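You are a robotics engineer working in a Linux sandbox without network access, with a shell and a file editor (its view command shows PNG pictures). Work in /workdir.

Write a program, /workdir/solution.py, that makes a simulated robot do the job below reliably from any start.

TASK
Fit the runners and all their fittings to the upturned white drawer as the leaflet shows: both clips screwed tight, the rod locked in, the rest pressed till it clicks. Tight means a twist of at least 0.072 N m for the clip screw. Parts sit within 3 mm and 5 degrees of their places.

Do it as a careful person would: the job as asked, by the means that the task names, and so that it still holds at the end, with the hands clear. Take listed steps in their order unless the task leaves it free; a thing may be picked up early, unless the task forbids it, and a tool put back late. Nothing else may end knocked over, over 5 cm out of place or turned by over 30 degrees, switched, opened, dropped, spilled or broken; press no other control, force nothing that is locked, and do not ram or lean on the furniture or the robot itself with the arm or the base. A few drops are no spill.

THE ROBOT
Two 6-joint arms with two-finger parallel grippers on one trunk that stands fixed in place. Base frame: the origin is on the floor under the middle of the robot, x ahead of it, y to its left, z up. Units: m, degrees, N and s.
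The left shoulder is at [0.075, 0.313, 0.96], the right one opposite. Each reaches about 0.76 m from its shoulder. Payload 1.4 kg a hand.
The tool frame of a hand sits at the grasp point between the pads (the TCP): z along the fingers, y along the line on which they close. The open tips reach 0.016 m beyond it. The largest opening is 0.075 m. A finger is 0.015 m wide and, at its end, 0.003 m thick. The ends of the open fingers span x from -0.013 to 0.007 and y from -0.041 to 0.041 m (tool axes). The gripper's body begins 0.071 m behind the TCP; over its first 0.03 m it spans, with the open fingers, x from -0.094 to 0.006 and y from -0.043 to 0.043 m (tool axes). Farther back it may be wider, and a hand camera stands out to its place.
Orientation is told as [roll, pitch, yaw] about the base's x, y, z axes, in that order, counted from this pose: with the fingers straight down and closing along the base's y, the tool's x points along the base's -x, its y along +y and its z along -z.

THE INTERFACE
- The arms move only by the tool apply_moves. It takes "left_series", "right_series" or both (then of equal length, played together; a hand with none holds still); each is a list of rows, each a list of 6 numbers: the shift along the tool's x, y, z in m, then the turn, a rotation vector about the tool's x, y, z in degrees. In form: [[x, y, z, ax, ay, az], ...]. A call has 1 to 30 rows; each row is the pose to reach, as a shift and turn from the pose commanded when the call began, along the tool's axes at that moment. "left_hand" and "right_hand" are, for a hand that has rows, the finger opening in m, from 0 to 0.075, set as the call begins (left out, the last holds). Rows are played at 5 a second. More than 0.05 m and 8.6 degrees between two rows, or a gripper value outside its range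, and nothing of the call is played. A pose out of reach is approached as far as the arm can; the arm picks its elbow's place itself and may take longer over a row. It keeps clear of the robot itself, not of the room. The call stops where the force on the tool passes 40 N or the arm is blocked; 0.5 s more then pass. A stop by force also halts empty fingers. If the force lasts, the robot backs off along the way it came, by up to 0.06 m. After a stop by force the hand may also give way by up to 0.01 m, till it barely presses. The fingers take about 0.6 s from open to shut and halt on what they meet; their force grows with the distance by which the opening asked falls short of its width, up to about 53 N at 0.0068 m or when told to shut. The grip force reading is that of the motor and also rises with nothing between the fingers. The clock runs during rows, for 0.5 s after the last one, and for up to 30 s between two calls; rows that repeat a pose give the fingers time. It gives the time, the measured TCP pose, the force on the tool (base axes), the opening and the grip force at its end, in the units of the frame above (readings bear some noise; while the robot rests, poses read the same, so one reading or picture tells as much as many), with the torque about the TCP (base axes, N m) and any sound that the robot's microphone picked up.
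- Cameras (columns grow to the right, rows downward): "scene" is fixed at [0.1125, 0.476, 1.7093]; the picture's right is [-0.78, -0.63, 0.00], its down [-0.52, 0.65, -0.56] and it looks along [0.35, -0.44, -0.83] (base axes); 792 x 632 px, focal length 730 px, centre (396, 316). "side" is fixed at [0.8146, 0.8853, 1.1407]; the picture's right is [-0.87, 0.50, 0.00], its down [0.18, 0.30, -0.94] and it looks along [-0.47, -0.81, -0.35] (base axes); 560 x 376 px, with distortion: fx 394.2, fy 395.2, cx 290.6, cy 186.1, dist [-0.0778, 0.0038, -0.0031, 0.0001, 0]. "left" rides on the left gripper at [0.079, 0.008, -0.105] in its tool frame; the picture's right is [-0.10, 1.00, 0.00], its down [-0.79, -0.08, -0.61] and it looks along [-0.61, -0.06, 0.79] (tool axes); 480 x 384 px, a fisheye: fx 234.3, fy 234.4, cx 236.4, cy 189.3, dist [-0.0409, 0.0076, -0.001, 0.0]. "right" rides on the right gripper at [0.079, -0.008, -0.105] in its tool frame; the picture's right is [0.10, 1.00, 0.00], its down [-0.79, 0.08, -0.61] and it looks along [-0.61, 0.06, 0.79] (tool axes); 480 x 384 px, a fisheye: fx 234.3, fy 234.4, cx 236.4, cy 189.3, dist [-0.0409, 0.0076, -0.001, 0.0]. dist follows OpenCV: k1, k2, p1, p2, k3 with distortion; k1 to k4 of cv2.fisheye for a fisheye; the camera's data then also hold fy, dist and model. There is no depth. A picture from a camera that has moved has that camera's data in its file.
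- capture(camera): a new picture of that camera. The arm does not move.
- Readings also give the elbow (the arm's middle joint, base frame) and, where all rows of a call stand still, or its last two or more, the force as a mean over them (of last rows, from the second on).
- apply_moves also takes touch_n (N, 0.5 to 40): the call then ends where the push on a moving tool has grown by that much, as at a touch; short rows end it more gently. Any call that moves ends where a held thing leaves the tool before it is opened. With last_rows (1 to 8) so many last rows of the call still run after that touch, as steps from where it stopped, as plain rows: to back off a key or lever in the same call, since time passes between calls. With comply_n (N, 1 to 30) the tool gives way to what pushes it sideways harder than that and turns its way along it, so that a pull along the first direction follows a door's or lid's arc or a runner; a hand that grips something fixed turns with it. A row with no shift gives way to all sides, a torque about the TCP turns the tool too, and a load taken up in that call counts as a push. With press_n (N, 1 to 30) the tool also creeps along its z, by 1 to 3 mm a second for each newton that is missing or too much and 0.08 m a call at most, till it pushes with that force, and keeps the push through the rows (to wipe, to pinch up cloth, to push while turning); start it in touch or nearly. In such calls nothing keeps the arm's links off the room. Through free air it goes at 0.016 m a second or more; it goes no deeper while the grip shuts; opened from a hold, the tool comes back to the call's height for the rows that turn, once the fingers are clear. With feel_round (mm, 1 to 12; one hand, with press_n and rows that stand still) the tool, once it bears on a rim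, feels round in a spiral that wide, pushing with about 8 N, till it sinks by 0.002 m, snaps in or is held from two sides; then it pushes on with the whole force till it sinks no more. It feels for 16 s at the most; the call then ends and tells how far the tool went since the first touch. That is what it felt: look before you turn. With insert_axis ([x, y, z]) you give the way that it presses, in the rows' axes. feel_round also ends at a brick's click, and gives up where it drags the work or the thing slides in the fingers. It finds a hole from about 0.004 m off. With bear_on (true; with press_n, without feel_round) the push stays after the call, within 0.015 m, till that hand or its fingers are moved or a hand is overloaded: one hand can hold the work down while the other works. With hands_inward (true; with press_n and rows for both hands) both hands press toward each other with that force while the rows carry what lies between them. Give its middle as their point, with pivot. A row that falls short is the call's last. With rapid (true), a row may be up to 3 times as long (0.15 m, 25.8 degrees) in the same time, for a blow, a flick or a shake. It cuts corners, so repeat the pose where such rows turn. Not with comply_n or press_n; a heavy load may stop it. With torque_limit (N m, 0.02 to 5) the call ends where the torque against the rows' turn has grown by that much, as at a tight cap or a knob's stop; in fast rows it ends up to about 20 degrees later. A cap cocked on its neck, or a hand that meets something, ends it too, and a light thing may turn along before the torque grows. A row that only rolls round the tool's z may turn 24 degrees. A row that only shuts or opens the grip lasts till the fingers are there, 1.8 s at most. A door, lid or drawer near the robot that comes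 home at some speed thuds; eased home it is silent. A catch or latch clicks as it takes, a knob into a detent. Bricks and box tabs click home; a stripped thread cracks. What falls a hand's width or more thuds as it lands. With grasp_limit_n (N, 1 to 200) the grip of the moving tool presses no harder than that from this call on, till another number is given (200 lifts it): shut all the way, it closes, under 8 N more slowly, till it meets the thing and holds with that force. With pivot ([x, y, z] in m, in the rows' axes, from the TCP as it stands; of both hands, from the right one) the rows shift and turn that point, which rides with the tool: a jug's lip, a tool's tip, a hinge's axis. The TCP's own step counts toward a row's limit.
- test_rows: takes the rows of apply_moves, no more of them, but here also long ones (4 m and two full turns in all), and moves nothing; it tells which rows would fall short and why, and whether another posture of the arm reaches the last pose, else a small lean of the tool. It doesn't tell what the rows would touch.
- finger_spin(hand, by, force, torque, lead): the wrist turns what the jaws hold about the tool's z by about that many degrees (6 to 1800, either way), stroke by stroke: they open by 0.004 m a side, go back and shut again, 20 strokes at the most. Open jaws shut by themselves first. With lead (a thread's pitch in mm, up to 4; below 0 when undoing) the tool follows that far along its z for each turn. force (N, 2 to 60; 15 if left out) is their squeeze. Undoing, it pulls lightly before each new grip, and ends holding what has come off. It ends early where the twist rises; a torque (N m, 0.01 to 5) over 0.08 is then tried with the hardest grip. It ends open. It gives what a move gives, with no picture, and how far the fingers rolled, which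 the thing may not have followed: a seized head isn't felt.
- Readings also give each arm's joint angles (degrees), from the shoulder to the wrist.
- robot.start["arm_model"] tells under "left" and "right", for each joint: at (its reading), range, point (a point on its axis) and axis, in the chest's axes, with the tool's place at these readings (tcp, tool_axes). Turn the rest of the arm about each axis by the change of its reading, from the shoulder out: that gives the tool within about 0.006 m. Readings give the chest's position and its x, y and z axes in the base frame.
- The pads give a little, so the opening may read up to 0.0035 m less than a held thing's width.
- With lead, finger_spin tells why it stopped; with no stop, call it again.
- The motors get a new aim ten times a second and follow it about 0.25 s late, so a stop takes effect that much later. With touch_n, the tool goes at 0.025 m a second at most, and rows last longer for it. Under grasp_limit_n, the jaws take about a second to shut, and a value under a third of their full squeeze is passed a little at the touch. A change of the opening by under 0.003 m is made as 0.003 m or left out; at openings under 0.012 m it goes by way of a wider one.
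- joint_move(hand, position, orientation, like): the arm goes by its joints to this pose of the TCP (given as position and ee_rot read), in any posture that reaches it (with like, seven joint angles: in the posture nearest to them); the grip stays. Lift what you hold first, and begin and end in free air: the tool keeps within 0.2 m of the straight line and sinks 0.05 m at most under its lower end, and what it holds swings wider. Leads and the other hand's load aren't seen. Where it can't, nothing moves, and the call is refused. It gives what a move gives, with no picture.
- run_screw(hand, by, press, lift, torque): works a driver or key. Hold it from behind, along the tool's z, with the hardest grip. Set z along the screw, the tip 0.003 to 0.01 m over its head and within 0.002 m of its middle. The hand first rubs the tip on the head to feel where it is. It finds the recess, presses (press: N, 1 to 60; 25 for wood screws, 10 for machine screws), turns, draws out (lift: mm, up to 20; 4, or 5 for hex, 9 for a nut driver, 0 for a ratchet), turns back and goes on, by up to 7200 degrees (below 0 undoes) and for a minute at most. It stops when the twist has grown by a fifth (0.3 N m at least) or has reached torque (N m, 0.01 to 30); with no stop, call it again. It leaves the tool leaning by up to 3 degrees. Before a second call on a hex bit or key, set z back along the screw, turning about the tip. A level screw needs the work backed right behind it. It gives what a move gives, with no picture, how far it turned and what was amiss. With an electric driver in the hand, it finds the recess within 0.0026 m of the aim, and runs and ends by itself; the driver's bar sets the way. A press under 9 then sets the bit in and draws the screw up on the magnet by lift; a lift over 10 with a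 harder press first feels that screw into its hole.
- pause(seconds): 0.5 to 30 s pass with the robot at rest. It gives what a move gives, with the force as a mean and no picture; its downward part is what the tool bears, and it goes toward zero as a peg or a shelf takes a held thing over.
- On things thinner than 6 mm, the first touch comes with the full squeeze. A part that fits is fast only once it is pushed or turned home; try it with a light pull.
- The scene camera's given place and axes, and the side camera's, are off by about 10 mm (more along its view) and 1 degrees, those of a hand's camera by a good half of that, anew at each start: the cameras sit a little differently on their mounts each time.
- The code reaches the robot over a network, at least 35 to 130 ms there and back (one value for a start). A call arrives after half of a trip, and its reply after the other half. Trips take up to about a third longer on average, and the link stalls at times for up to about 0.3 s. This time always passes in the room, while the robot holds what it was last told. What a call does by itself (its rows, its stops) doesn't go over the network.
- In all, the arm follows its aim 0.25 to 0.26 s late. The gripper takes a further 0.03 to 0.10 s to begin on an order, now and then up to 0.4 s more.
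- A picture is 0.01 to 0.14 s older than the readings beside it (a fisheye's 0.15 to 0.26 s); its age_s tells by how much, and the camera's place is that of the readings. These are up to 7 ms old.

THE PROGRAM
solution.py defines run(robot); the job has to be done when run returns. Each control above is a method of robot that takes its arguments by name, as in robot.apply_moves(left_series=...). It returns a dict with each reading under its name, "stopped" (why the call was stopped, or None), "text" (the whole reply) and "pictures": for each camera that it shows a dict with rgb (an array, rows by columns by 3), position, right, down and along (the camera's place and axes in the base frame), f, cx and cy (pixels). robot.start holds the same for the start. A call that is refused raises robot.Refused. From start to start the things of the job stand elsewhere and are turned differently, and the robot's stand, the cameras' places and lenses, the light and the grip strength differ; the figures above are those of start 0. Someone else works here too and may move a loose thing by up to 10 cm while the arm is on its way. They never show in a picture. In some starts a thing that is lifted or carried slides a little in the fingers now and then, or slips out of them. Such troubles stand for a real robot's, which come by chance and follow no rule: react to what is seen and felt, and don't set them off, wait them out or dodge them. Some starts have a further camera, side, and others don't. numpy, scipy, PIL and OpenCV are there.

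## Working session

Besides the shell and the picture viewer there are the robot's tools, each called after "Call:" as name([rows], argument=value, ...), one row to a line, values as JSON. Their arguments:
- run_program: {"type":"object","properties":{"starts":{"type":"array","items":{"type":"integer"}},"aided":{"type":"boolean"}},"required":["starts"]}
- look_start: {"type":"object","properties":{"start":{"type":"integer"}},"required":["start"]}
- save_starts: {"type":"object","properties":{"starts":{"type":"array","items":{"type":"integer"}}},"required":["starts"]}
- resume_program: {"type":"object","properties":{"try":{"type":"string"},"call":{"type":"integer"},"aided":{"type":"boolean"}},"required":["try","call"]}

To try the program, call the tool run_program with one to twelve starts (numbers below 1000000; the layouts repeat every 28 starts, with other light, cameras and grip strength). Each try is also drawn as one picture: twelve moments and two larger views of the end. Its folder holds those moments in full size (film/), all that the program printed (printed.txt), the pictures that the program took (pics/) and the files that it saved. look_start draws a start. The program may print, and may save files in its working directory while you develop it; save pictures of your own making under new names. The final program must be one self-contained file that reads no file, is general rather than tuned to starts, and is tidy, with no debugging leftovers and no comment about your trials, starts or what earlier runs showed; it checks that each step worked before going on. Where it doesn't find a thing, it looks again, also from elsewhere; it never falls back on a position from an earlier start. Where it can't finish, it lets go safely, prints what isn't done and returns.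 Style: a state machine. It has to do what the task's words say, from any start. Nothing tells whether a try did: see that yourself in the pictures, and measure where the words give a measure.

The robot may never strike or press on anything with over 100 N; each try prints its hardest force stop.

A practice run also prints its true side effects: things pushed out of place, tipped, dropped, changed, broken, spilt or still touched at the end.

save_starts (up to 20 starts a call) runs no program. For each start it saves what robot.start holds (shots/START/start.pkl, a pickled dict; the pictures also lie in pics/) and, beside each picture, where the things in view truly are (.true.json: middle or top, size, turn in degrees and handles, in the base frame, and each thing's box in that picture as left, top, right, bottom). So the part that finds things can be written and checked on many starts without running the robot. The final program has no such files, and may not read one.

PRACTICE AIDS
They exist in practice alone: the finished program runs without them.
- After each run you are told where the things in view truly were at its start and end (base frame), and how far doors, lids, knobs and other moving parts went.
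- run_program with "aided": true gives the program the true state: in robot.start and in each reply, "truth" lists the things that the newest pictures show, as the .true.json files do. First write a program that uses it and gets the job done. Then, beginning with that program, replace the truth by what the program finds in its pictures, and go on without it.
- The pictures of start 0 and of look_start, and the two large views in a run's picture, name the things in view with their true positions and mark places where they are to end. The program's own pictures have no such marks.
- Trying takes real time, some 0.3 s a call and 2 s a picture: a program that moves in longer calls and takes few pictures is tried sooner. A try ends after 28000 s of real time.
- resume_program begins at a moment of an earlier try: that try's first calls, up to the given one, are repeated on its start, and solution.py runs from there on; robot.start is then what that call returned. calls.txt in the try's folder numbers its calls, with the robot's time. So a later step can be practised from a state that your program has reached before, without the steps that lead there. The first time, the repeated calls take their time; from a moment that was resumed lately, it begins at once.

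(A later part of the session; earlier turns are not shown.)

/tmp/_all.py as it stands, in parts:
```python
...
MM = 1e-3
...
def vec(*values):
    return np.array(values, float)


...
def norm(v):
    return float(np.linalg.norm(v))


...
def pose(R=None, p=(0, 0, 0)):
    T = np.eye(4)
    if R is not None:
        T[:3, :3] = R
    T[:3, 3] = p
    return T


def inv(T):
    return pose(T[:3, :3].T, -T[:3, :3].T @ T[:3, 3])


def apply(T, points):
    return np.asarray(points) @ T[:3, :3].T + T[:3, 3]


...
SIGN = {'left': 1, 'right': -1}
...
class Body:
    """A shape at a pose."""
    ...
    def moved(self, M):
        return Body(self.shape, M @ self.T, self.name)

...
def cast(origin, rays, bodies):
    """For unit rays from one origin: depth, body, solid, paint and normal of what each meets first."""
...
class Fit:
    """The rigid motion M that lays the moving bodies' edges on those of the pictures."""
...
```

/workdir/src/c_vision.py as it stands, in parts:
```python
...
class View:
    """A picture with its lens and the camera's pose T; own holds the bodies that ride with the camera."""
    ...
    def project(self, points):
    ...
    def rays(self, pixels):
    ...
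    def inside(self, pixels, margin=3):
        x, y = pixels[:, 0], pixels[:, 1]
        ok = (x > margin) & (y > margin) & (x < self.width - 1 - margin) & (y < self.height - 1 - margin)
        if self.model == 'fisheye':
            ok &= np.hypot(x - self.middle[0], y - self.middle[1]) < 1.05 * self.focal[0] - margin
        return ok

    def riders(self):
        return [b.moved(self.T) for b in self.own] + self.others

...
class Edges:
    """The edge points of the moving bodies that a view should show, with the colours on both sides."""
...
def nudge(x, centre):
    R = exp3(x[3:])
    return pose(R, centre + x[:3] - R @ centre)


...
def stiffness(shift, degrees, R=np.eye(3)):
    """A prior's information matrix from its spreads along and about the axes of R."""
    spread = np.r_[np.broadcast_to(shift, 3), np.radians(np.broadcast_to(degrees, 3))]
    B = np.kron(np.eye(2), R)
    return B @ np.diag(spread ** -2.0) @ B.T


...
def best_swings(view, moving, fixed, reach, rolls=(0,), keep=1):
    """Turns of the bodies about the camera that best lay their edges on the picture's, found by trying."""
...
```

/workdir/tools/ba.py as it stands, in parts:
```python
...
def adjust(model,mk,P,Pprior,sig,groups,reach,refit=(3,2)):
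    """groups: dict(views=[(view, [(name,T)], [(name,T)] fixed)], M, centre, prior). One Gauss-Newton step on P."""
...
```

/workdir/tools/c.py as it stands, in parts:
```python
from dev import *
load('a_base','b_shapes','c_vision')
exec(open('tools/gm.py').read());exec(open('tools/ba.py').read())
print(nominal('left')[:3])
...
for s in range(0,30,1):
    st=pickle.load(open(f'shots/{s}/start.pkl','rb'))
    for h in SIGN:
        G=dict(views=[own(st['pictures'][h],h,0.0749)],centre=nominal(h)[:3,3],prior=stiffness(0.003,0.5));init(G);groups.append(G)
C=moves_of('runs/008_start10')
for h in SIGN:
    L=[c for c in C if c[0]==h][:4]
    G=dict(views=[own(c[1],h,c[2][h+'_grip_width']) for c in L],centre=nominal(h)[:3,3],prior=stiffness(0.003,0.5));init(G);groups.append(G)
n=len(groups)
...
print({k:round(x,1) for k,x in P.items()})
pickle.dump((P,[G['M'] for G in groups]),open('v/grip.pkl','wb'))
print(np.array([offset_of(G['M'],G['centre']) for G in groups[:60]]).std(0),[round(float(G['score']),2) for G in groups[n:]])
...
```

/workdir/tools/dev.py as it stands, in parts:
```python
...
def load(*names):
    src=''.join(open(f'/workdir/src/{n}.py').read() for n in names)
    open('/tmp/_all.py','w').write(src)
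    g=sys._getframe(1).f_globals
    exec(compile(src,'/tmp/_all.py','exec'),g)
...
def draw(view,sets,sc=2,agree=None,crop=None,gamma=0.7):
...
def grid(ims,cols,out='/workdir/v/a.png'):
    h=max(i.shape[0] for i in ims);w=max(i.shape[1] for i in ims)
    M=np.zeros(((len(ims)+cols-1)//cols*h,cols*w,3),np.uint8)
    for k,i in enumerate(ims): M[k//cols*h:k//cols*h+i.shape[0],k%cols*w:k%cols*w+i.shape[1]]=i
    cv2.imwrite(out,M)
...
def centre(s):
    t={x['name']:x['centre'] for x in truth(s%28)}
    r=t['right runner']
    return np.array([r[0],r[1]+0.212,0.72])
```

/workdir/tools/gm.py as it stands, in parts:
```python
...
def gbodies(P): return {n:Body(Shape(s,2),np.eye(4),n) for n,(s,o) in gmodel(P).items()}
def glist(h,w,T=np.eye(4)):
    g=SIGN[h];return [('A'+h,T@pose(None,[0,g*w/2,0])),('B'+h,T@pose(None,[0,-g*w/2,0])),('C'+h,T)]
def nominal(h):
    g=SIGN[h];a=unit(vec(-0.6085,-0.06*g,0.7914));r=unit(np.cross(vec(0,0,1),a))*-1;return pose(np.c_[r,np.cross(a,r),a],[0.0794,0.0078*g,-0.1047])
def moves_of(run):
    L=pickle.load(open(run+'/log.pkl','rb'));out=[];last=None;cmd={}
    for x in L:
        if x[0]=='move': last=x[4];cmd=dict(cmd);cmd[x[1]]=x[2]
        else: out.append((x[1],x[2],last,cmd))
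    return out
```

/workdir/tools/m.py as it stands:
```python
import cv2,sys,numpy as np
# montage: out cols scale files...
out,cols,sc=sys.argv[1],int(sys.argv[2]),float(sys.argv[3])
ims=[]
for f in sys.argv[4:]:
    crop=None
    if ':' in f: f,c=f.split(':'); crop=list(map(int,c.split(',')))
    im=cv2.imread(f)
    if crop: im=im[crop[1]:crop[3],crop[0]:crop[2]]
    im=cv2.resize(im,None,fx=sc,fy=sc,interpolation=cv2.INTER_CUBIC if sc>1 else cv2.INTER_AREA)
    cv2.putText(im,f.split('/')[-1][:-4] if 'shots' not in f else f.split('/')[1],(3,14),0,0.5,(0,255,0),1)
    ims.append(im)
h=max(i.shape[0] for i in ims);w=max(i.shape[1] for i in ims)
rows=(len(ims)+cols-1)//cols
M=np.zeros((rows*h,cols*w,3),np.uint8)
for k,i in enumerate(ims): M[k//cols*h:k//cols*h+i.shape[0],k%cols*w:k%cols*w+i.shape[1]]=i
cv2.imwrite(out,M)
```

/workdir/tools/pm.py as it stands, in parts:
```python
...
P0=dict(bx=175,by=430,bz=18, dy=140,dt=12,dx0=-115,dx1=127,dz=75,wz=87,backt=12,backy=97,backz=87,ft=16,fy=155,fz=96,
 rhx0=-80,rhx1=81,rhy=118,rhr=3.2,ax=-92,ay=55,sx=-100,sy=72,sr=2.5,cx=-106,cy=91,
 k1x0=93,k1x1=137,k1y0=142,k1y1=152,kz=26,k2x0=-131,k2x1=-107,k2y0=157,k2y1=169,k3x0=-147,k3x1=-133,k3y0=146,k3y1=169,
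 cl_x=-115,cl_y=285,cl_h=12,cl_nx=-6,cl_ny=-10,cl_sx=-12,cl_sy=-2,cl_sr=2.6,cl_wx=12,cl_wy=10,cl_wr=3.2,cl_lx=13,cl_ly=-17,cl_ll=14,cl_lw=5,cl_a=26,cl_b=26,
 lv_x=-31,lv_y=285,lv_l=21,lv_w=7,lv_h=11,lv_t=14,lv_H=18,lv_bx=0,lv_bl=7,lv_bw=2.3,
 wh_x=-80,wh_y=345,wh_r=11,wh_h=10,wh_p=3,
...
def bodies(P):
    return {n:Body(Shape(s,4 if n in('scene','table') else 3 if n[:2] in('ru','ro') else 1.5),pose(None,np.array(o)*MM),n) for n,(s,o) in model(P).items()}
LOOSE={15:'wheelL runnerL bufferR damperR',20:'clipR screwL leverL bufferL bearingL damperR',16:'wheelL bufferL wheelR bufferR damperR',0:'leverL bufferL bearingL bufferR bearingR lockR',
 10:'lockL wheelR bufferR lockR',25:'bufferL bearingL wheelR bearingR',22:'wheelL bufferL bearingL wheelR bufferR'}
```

View /workdir/v/a.png

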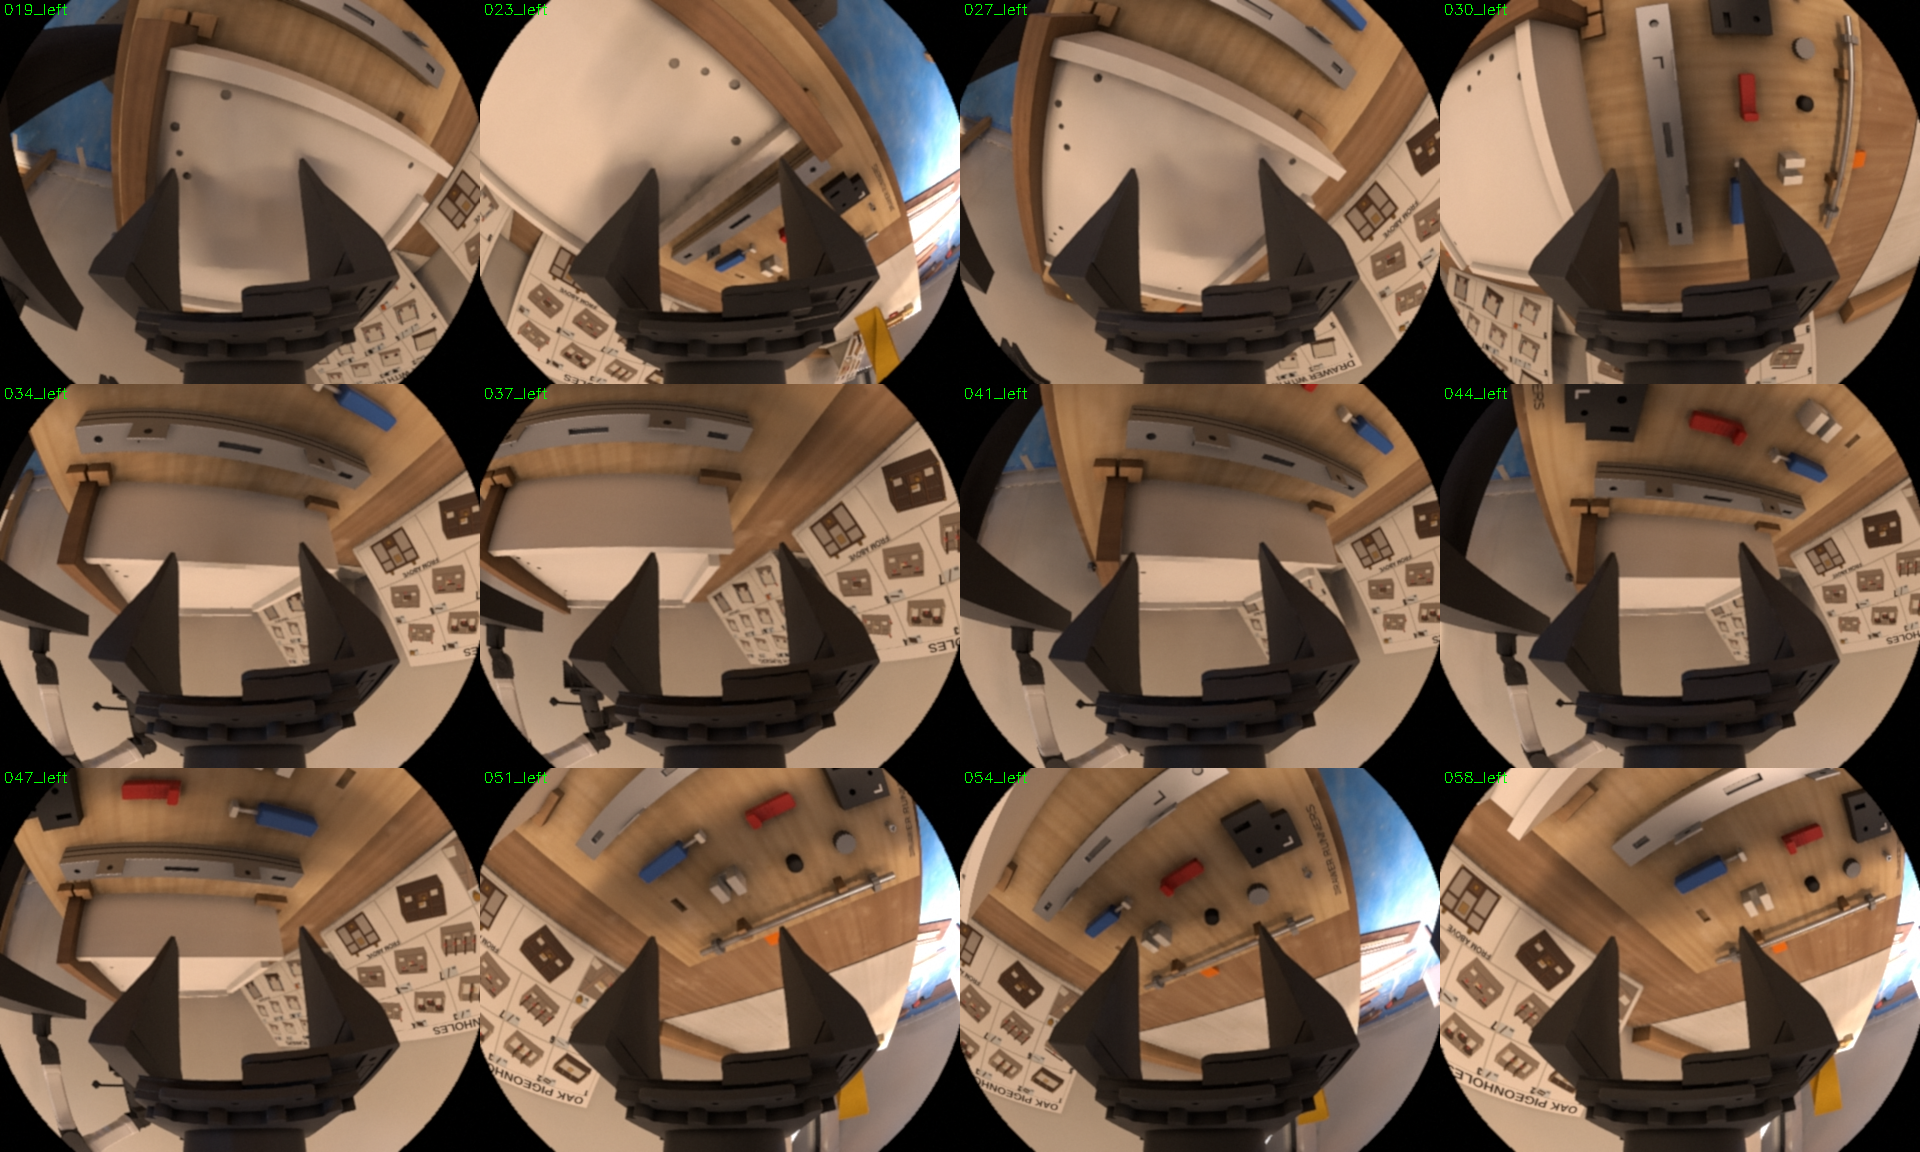

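```bash
cd /workdir && cat > tools/fit_scene.py <<'E'
from dev import *
load('a_base','b_shapes','c_vision')
exec(open('tools/gm.py').read());exec(open('tools/ba.py').read());exec(open('tools/pm.py').read())
GP=pickle.load(open('v/grip.pkl','rb'))[0];GB=gbodies(GP);I=np.eye(4)
gk=lambda L:[Body(GB[n].shape,T,n) for n,T in L]
P0.update(dz=83,wz=95,fz=104,backz=95,ru_dx=0)
P=dict(P0);B=bodies(P)
if os.path.exists('v/scene.pkl'):
    P.update({k:v for k,v in pickle.load(open('v/scene.pkl','rb'))[0].items() if k in P});B=bodies(P)
mk=lambda L:[Body(B[n].shape,T@B[n].T,n) for n,T in L]
def handeye(p,h,w):
    v=View(p);v.T=nominal(h);mv=gk(glist(h,w));c=v.T[:3,3]
    return inv(Fit([v],mv,[],c,stiffness(0.003,0.5),best_swings(v,mv,[],14)[0],(10,8,6,4,2,1.5)).M)@v.T
rng=np.random.default_rng(0)
def multi(G,n=4):
    v,mv,fx=G['views'][0];best=None
    for k in range(n):
        M0=G.get('M',I) if k==0 else nudge(rng.normal(size=6)*np.r_[.004,.004,.004,0,0,0]*(k>1),G['centre'])
        M=best_swings(v,[b.moved(M0) for b in mk(mv)],[],30 if k or 'M' not in G else 4,(-4,-2,0,2,4))[0]@M0
        F=Fit([v],mk(mv),mk(fx),G['centre'],G['prior'],M,(10,8,6,4,3,2))
        if best is None or F.score>best.score: best=F
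    G['M']=best.M;G['score']=best.score
def build():
    groups=[]
    for run,s in(('005_start15',15),('005_start20',20),('008_start10',10)):
        st=pickle.load(open(f'shots/{s}/start.pkl','rb'));W=pose(None,centre(s))
        HE={h:handeye(st['pictures'][h],h,0.0749) for h in SIGN}
        names=[n for n in B if n not in LOOSE[s].split() and n!='table']
        for k,(h,p,r,cmd) in enumerate(moves_of('runs/'+run)):
            if h not in SIGN: continue
            v=View(p)
            if v.T[2,3]>1.06 or v.T[2,2]>-0.5: continue
            v.own=[b.moved(inv(HE[h])) for b in gk(glist(h,r[h+'_grip_width']))]
            groups.append(dict(views=[(v,[(n,W) for n in names],[('table',W)])],centre=v.T[:3,3].copy(),prior=stiffness(0.01,4),tag=(s,k,h),min=0.25,cmd=cmd[h],reply={a:b for a,b in r.items() if a!='truth'},HE=HE[h]))
    return groups
def show(L,sc=2,cols=2):
    ims=[]
    for G in L:
        v,mv,fx=G['views'][0];e=Edges(v,[b.moved(G['M']) for b in mk(mv)],v.riders(),3000);ims.append(draw(v,[v.project(e.P)],sc=sc)[:int(270*sc)])
        cv2.putText(ims[-1],str(G['tag'])+' %.2f'%G['score'],(3,14),0,.5,(0,255,255))
    grid(ims,cols)
if __name__=='__main__':
    groups=build();print(len(groups))
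    t=time.time()
    for G in groups: multi(G,3)
    print(time.time()-t,np.round([G['score'] for G in groups],2))
    pickle.dump((P,{G['tag']:G['M'] for G in groups}),open('v/scene.pkl','wb'))
    show([G for G in groups if G['tag'][0]==10][:6])
E
export OMP_NUM_THREADS=1; rm -f v/scene.pkl; time python tools/fit_scene.py
```

```text
108
43.907904863357544 [0.56 0.43 0.51 0.46 0.53 0.58 0.52 0.55 0.55 0.33 0.56 0.51 0.51 0.44 0.56 0.55 0.61 0.59 0.6  0.57 0.5  0.49 0.33 0.42 0.54 0.43 0.56 0.52 0.47 0.46 0.46
 0.44 0.54 0.48 0.45 0.19 0.52 0.44 0.47 0.49 0.51 0.37 0.3  0.16 0.4  0.47 0.5  0.59 0.34 0.47 0.51 0.47 0.51 0.49 0.46 0.45 0.55 0.55 0.5  0.5  0.46 0.49
 0.49 0.41 0.34 0.39 0.34 0.52 0.49 0.47 0.43 0.41 0.25 0.48 0.54 0.32 0.25 0.52 0.68 0.38 0.63 0.53 0.5  0.5  0.48 0.47 0.51 0.47 0.53 0.28 0.49 0.51 0.49
 0.49 0.49 0.51 0.47 0.48 0.54 0.31 0.49 0.29 0.57 0.48 0.47 0.55 0.49 0.51]
real	0m45.043s
user	0m43.999s
sys	0m3.538s
```

View /workdir/v/a.png

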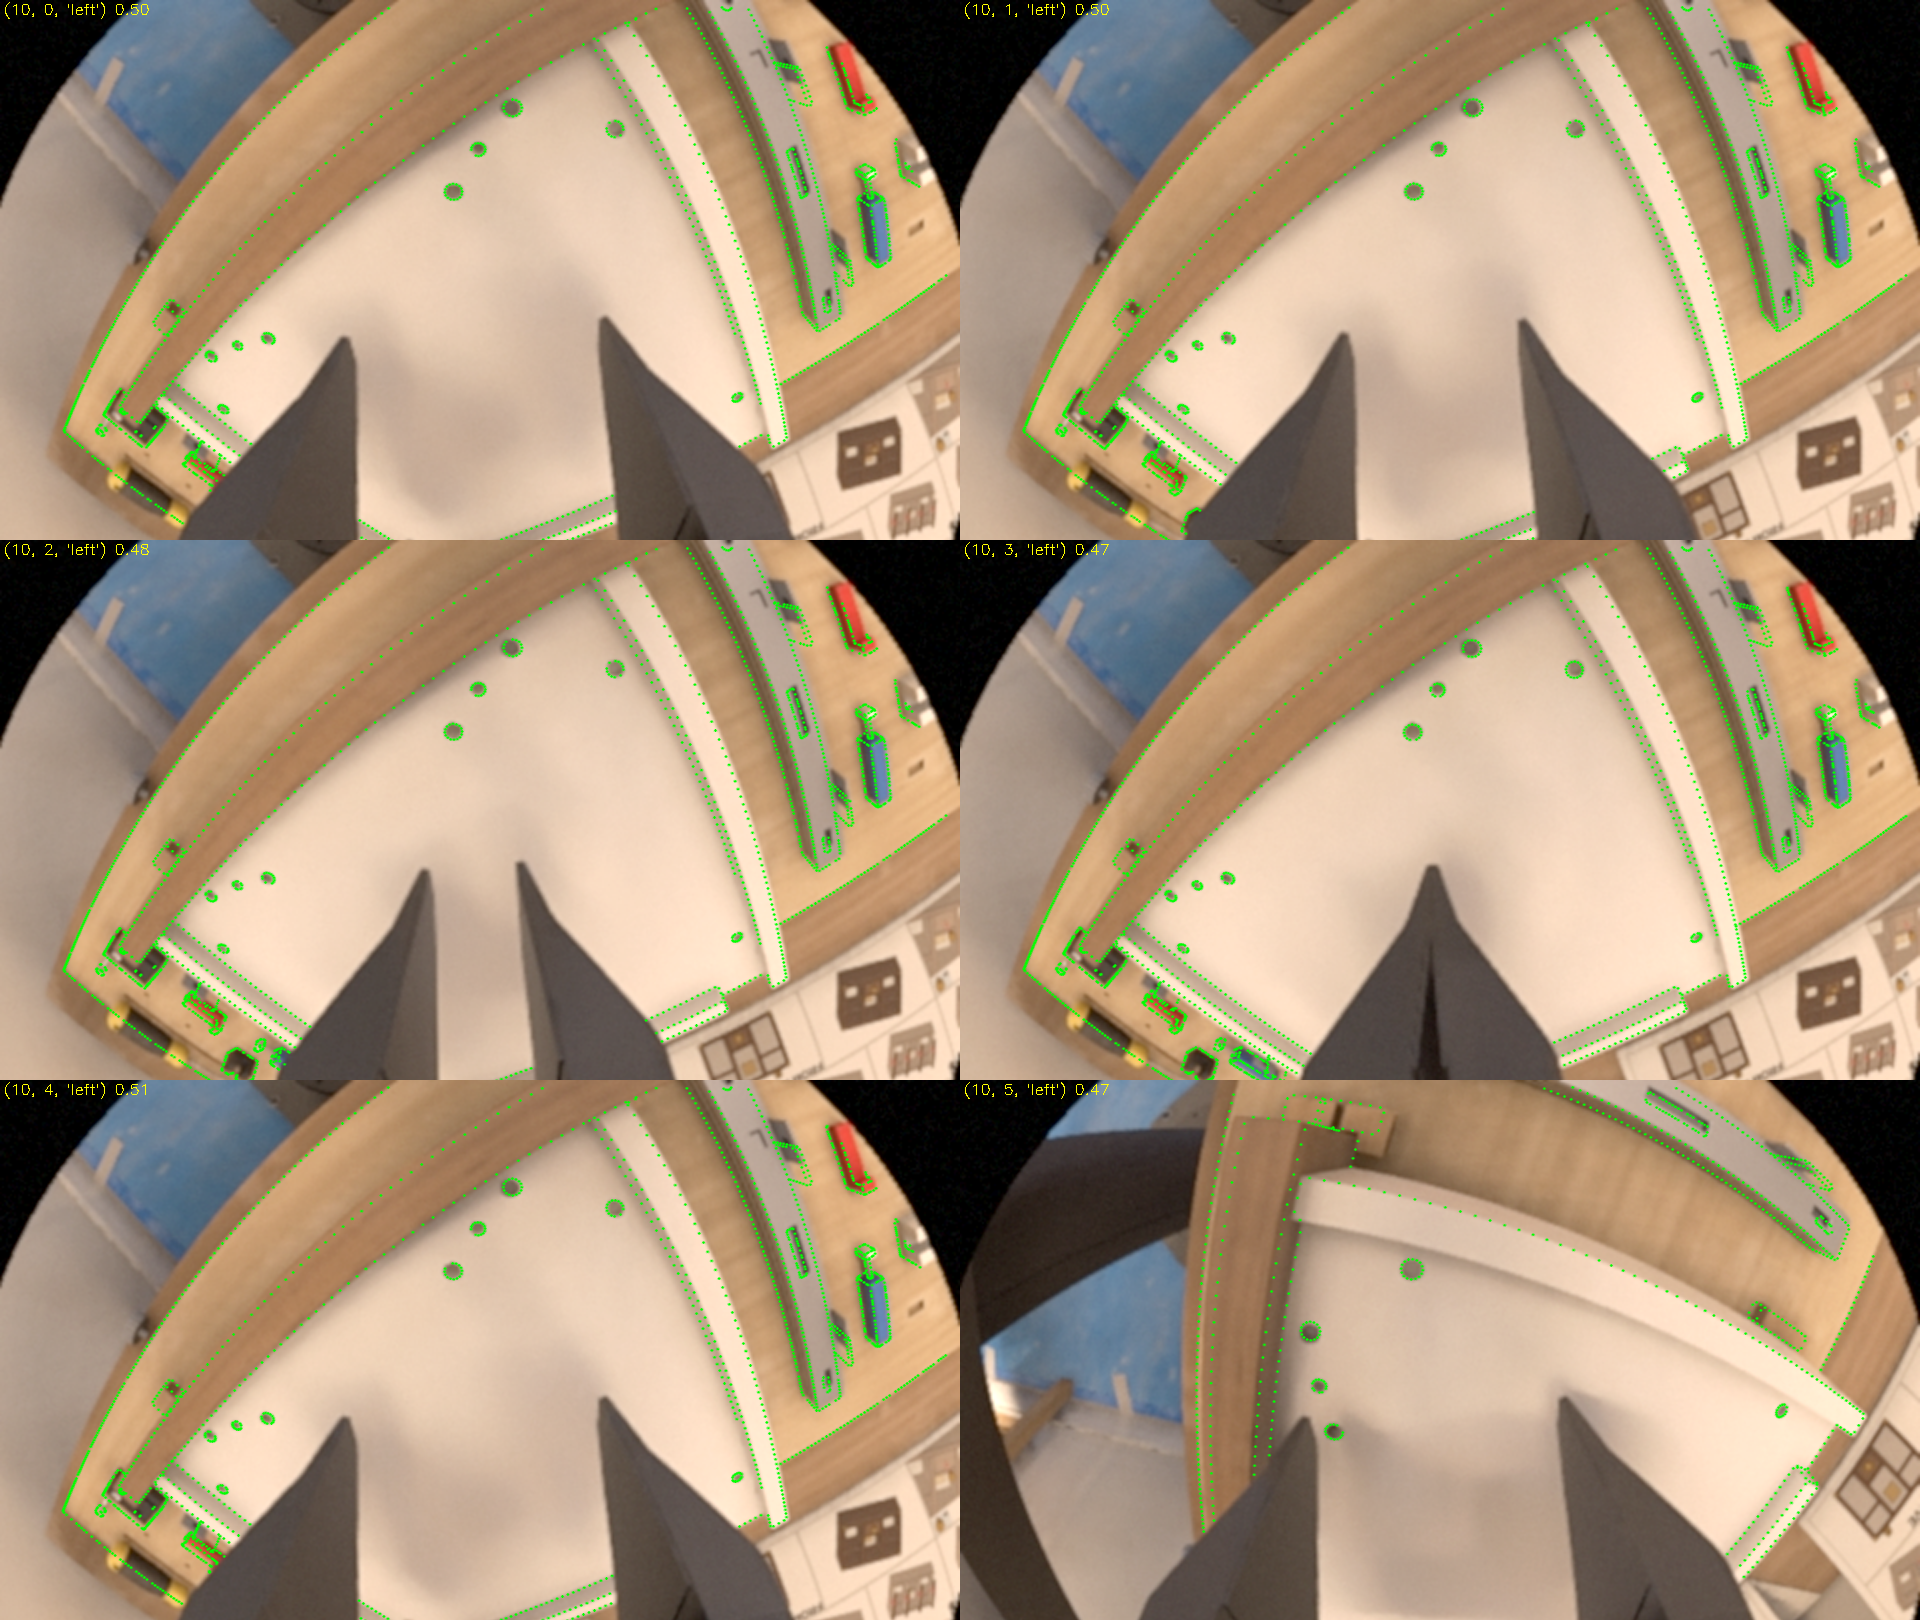

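```bash
cd /workdir && cat > tools/c.py <<'E'
exec(open('tools/fit_scene.py').read().split("if __name__")[0])
groups=build();Ms=pickle.load(open('v/scene.pkl','rb'))[1]
for G in groups: G['M']=Ms[G['tag']]
FIX='bz cl_x cl_y cl_h lv_x lv_y wh_x wh_y bu_x bu_y be_x be_y lo_x lo_y sc_x sc_y ru_x ru_y da_y ro_y'.split()
TIGHT='cl_a cl_b ru_l lv_l lv_w wh_r bu_r da_w be_l be_w lo_l lo_w ro_l sc_r'.split()
P0.update(ru_a=-57,ru_b=60,fz=112)
if 'first' in sys.argv: P.update(ru_a=-57,ru_b=60,fz=112)
sig=lambda k:0.02 if k in FIX else 0.1 if k in TIGHT else 5
for r in eval(sys.argv[1]):
    if r==0:
        B=bodies(P)
        for G in groups:
            if G['score']<0.55: multi(G,3)
        continue
    a=adjust(model,bodies,P,P0,sig,groups,r);print(r,a[:2])
print(' '.join(f'{k}={x:.1f}'+('?' if a[2][k]>0.3 else '') for k,x in P.items() if k not in FIX))
print(np.round([G['score'] for G in groups],2))
pickle.dump((P,{G['tag']:G['M'] for G in groups}),open('v/scene.pkl','wb'))
B=bodies(P);show([G for G in groups if G['tag'][0]==10][5:17:2])
E
export OMP_NUM_THREADS=1; time python tools/c.py "[7,7,6,6,5,0,5,4,4,3,3,2,2]" first
```

```text
7 (np.float64(0.4788744127345739), 105)
7 (np.float64(0.5956941038621836), 107)
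6 (np.float64(0.6317705294268805), 106)
6 (np.float64(0.6428265143623646), 106)
5 (np.float64(0.6421207468030294), 107)
5 (np.float64(0.6559858270852209), 108)
4 (np.float64(0.6625690191051399), 108)
4 (np.float64(0.6630500915541807), 108)
3 (np.float64(0.66667453409011), 108)
3 (np.float64(0.6645461761173684), 108)
2 (np.float64(0.6601575645611626), 108)
2 (np.float64(0.656367548656747), 108)
bx=175.2 by=430.0 dy=139.4 dt=12.3 dx0=-115.0 dx1=124.8 dz=85.3 wz=98.3 backt=12.7 backy=95.7 backz=98.4 ft=18.0 fy=153.9 fz=110.4 rhx0=-80.3 rhx1=79.5 rhy=117.1 rhr=3.0 ax=-92.2 ay=54.6 sx=-100.2 sy=71.6 sr=2.3 cx=-106.1 cy=89.5 k1x0=96.1 k1x1=137.8 k1y0=139.6 k1y1=151.8 kz=29.2 k2x0=-130.1? k2x1=-102.4 k2y0=155.1 k2y1=166.9 k3x0=-145.6 k3x1=-134.0? k3y0=148.3? k3y1=167.0 cl_nx=-11.0 cl_ny=-9.1 cl_sx=-12.1 cl_sy=-0.2 cl_sr=2.4 cl_wx=11.9 cl_wy=11.8 cl_wr=3.1 cl_lx=13.9 cl_ly=-14.2 cl_ll=14.8 cl_lw=5.8 cl_a=26.0 cl_b=25.9 lv_l=20.9 lv_w=6.9 lv_h=9.3 lv_t=13.2 lv_H=17.0 lv_bx=0.0? lv_bl=7.0? lv_bw=2.3? wh_r=10.8 wh_h=9.6 wh_p=3.0? bu_r=7.8 bu_h=10.5 bu_c=0.1 bu_p=3.0? da_x=76.2 da_l=25.7 da_w=7.8 da_h=14.7 da_e=-47.1 da_pt=4.7 da_pw=4.6 da_pz=7.7 da_ph=5.9 da_r=0.3 da_bx=0.0? da_bl=14.0? da_bw=2.3? be_l=13.7 be_w=10.8 be_h=21.2 be_s=4.7 be_f=6.9 be_bl=7.0? be_bw=2.3? lo_l=13.8 lo_w=10.8 lo_h=8.0 lo_bl=4.3? lo_bw=9.0? ru_l=117.2 ru_w=13.2 ru_h=21.3 ru_H=36.1 ru_o=12.9 ru_i=12.4 ru_a=-57.6 ru_b=59.7 ru_ll=8.7 ru_lz=12.0? ru_bx=-100.3 ru_br=3.2 ru_dx=-0.1 ru_dl=30.8 ru_dw=5.9 ru_ex=94.0 ru_el=14.5 ru_ew=5.6 ru_p0=-83.0? ru_p1=78.0? ro_z=36.4 ro_l=123.8 ro_r=4.3 ro_px=97.5 ro_pw=4.0 ro_pr=9.5 cr_x=60.1 cr_l=4.9 cr_i=4.0 cr_o=10.0 cr_z=37.3 sc_r=4.4 sc_h=8.7 sc_s=2.2? sc_z=1.5
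[0.7  0.66 0.68 0.63 0.67 0.75 0.62 0.7  0.73 0.73 0.75 0.73 0.65 0.56 0.68 0.75 0.76 0.74 0.68 0.69 0.63 0.69 0.61 0.56 0.64 0.64 0.72 0.73 0.68 0.59 0.64
 0.65 0.62 0.55 0.63 0.64 0.7  0.5  0.7  0.66 0.68 0.71 0.66 0.65 0.66 0.7  0.69 0.72 0.7  0.66 0.71 0.72 0.71 0.65 0.58 0.62 0.7  0.7  0.76 0.69 0.64 0.65
 0.64 0.58 0.3  0.38 0.63 0.68 0.7  0.65 0.59 0.57 0.63 0.62 0.55 0.66 0.29 0.68 0.72 0.49 0.75 0.68 0.7  0.7  0.69 0.69 0.7  0.62 0.7  0.75 0.62 0.66 0.63
 0.65 0.71 0.69 0.67 0.67 0.71 0.33 0.67 0.73 0.75 0.6  0.67 0.72 0.7  0.71]
real	0m56.471s
user	0m55.804s
sys	0m0.836s
```

View /workdir/v/a.png

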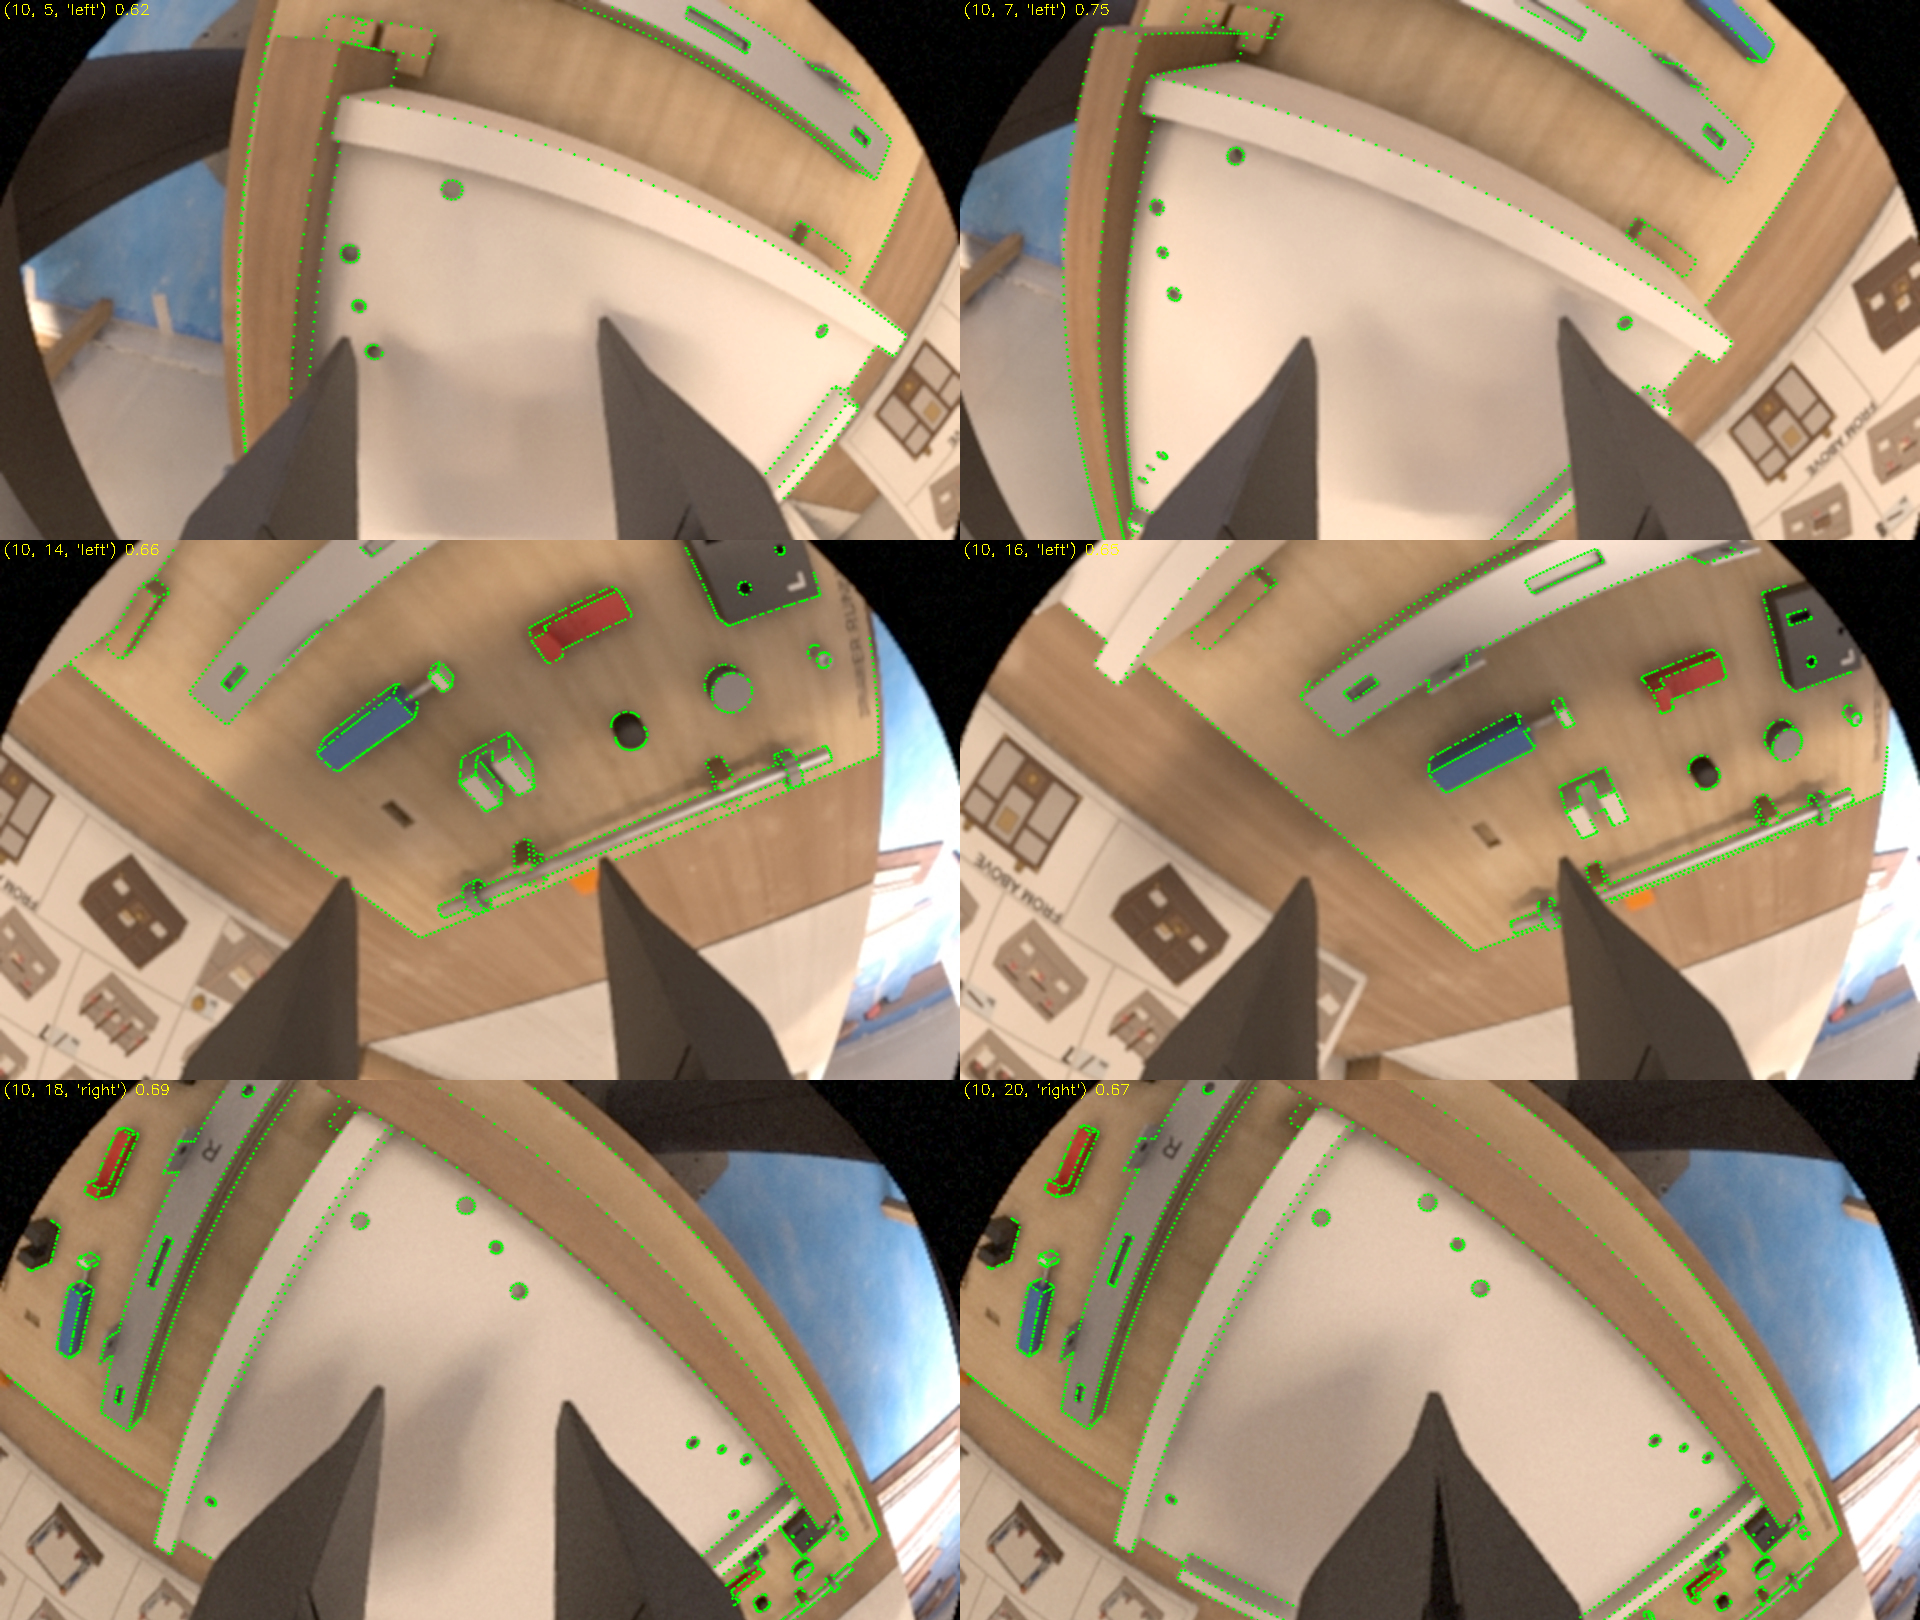

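```bash
cd /workdir && cat > tools/c2.py <<'E'
exec(open('tools/fit_scene.py').read().split("if __name__")[0])
groups=build();Ms=pickle.load(open('v/scene.pkl','rb'))[1]
for G in groups: G['M']=Ms[G['tag']]
ims=[]
for nm,pt,size,n in eval(sys.argv[1]):
    L=[]
    for G in groups:
        v,mv,fx=G['views'][0]
        for side,g in(('L',1),('R',-1)):
            if nm+side not in [a for a,_ in mv] and nm!='x': continue
            if nm=='x' and g<0: continue
            X=apply(G['M']@mv[0][1],(B[nm+side].T[:3,3] if nm!='x' else 0)+vec(pt[0],pt[1]*g,pt[2])*MM);px=v.project(X)
            d=norm(X-v.T[:3,3])
            if v.inside(px,25)[0] and cast(v.T[:3,3],v.rays(px),v.riders())[1][0]<0: L.append((d,len(L),G,px[0]))
    for d,_,G,px in sorted(L)[:n]:
        v,mv,fx=G['views'][0];e=Edges(v,[b.moved(G['M']) for b in mk(mv)],v.riders(),3000)
        ims.append(draw(v,[v.project(e.P)] if len(sys.argv)>2 else [],sc=300/size,crop=(px[0],px[1],size),gamma=0.55 if nm=='clip' else 0.8))
grid(ims,6)
E
export OMP_NUM_THREADS=1; python tools/c2.py "[('runner',(-57,12,25),100,6),('runner',(60,12,25),100,6),('clip',(0,0,12),120,6),('screw',(0,0,6),40,6),('x',(0,-390,30),240,6)]"
```

```text
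(no output)
```

View /workdir/v/a.png

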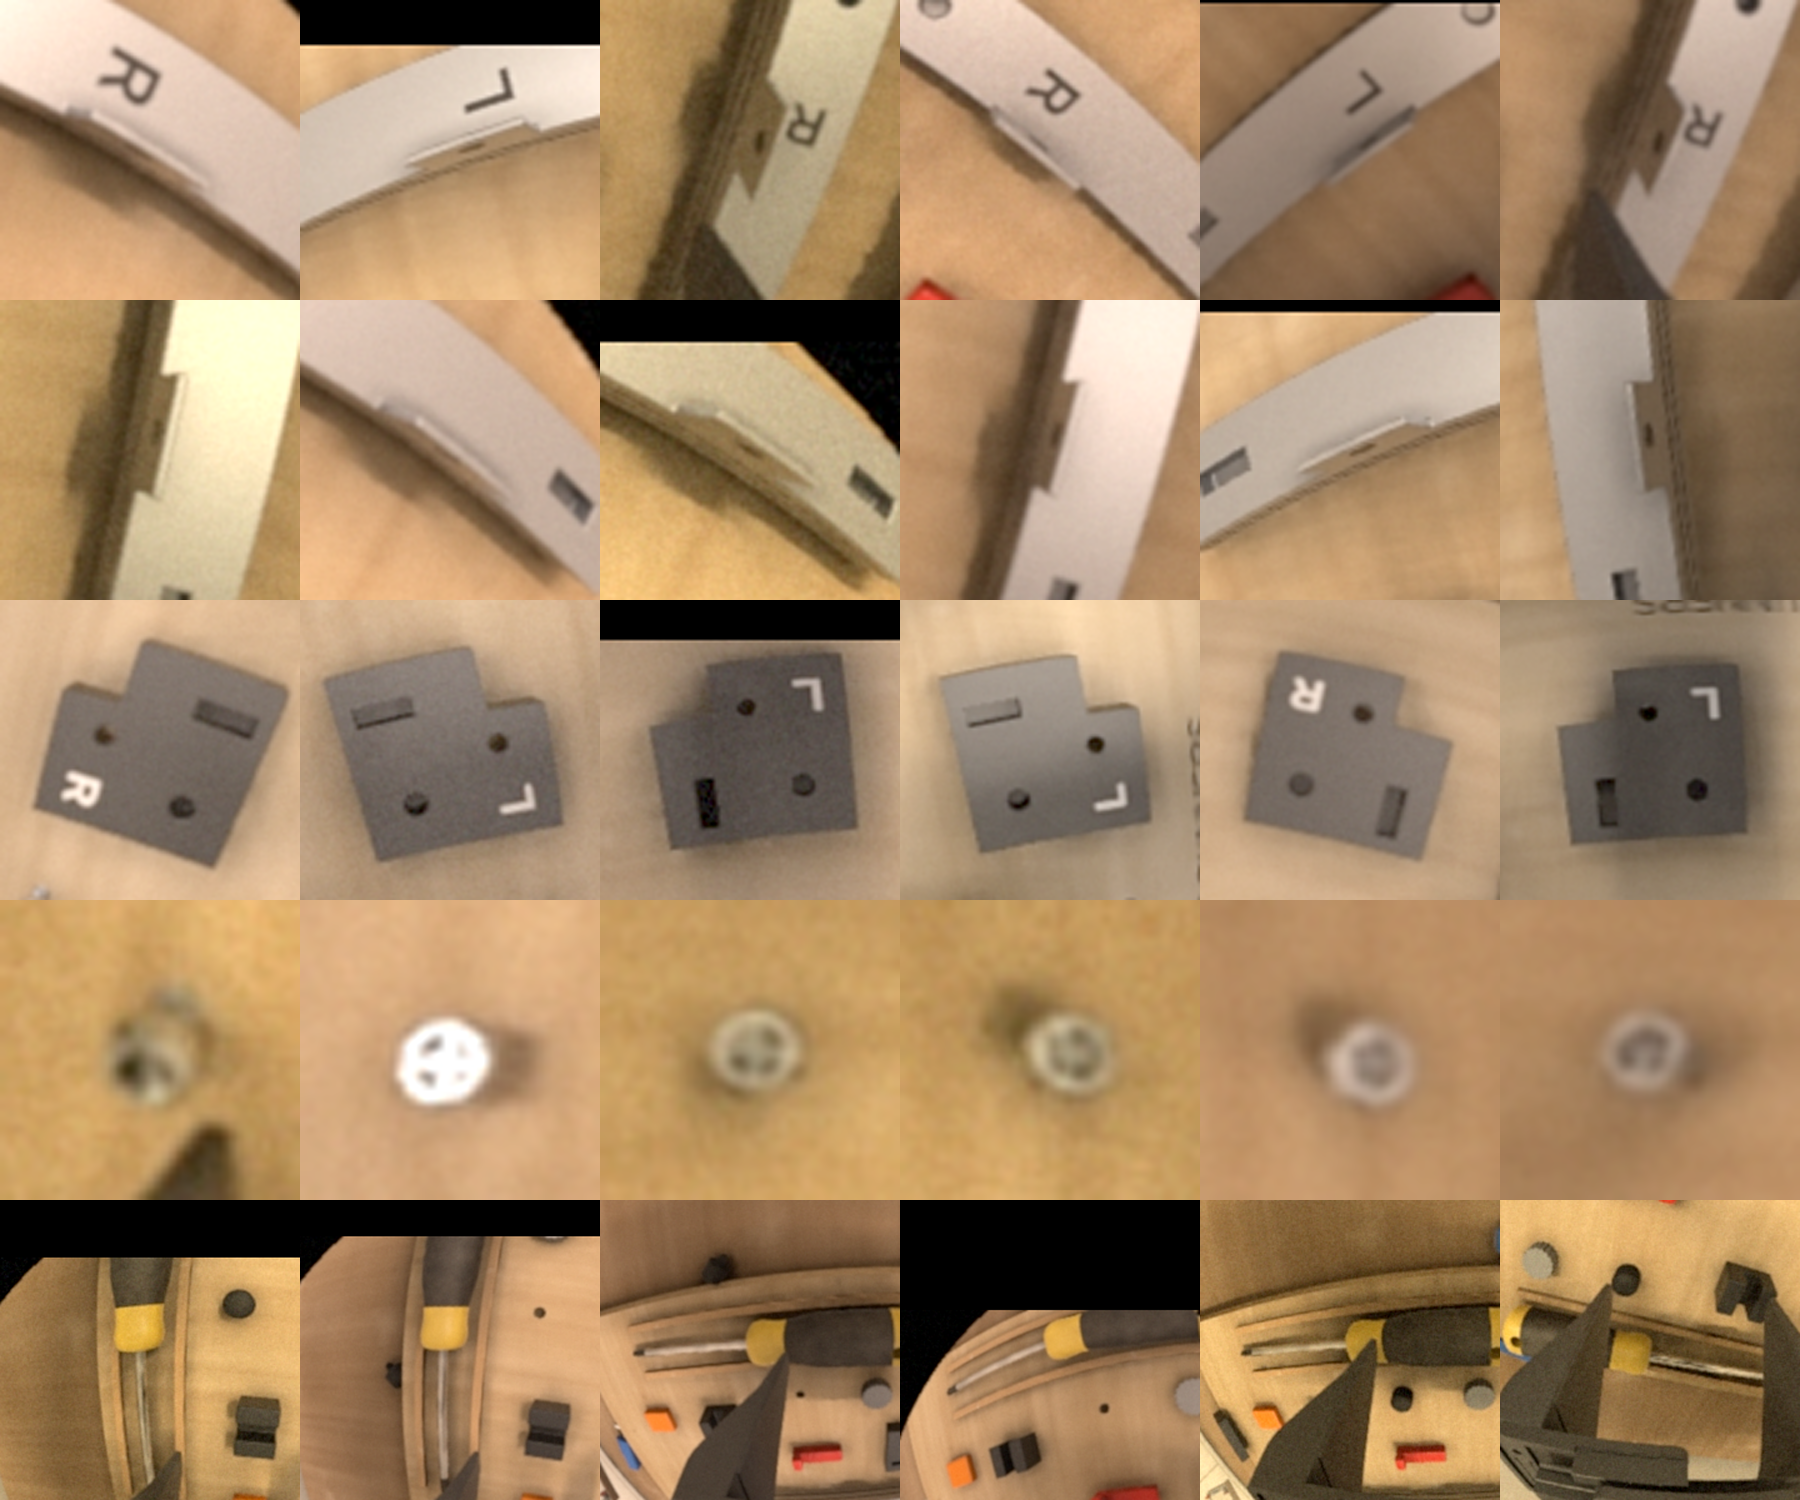

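```bash
cd /workdir && ls runs/007_start16/pics | grep png | tr '\n' ' '; R=runs/007_start16/pics; python tools/m.py v/a.png 3 1.4 $(ls $R/*_right.png | sed -n '3p;5p;7p;10p;12p;14p')
```

```text
000_left.png 000_right.png 000_scene.png 000_side.png 006_right.png 008_right.png 010_right.png 012_right.png 014_right.png 017_right.png 019_right.png 021_right.png 023_right.png 026_right.png 028_right.png 030_right.png 032_right.png 034_right.png 036_right.png 039_right.png 041_right.png 043_right.png 045_right.png 
```

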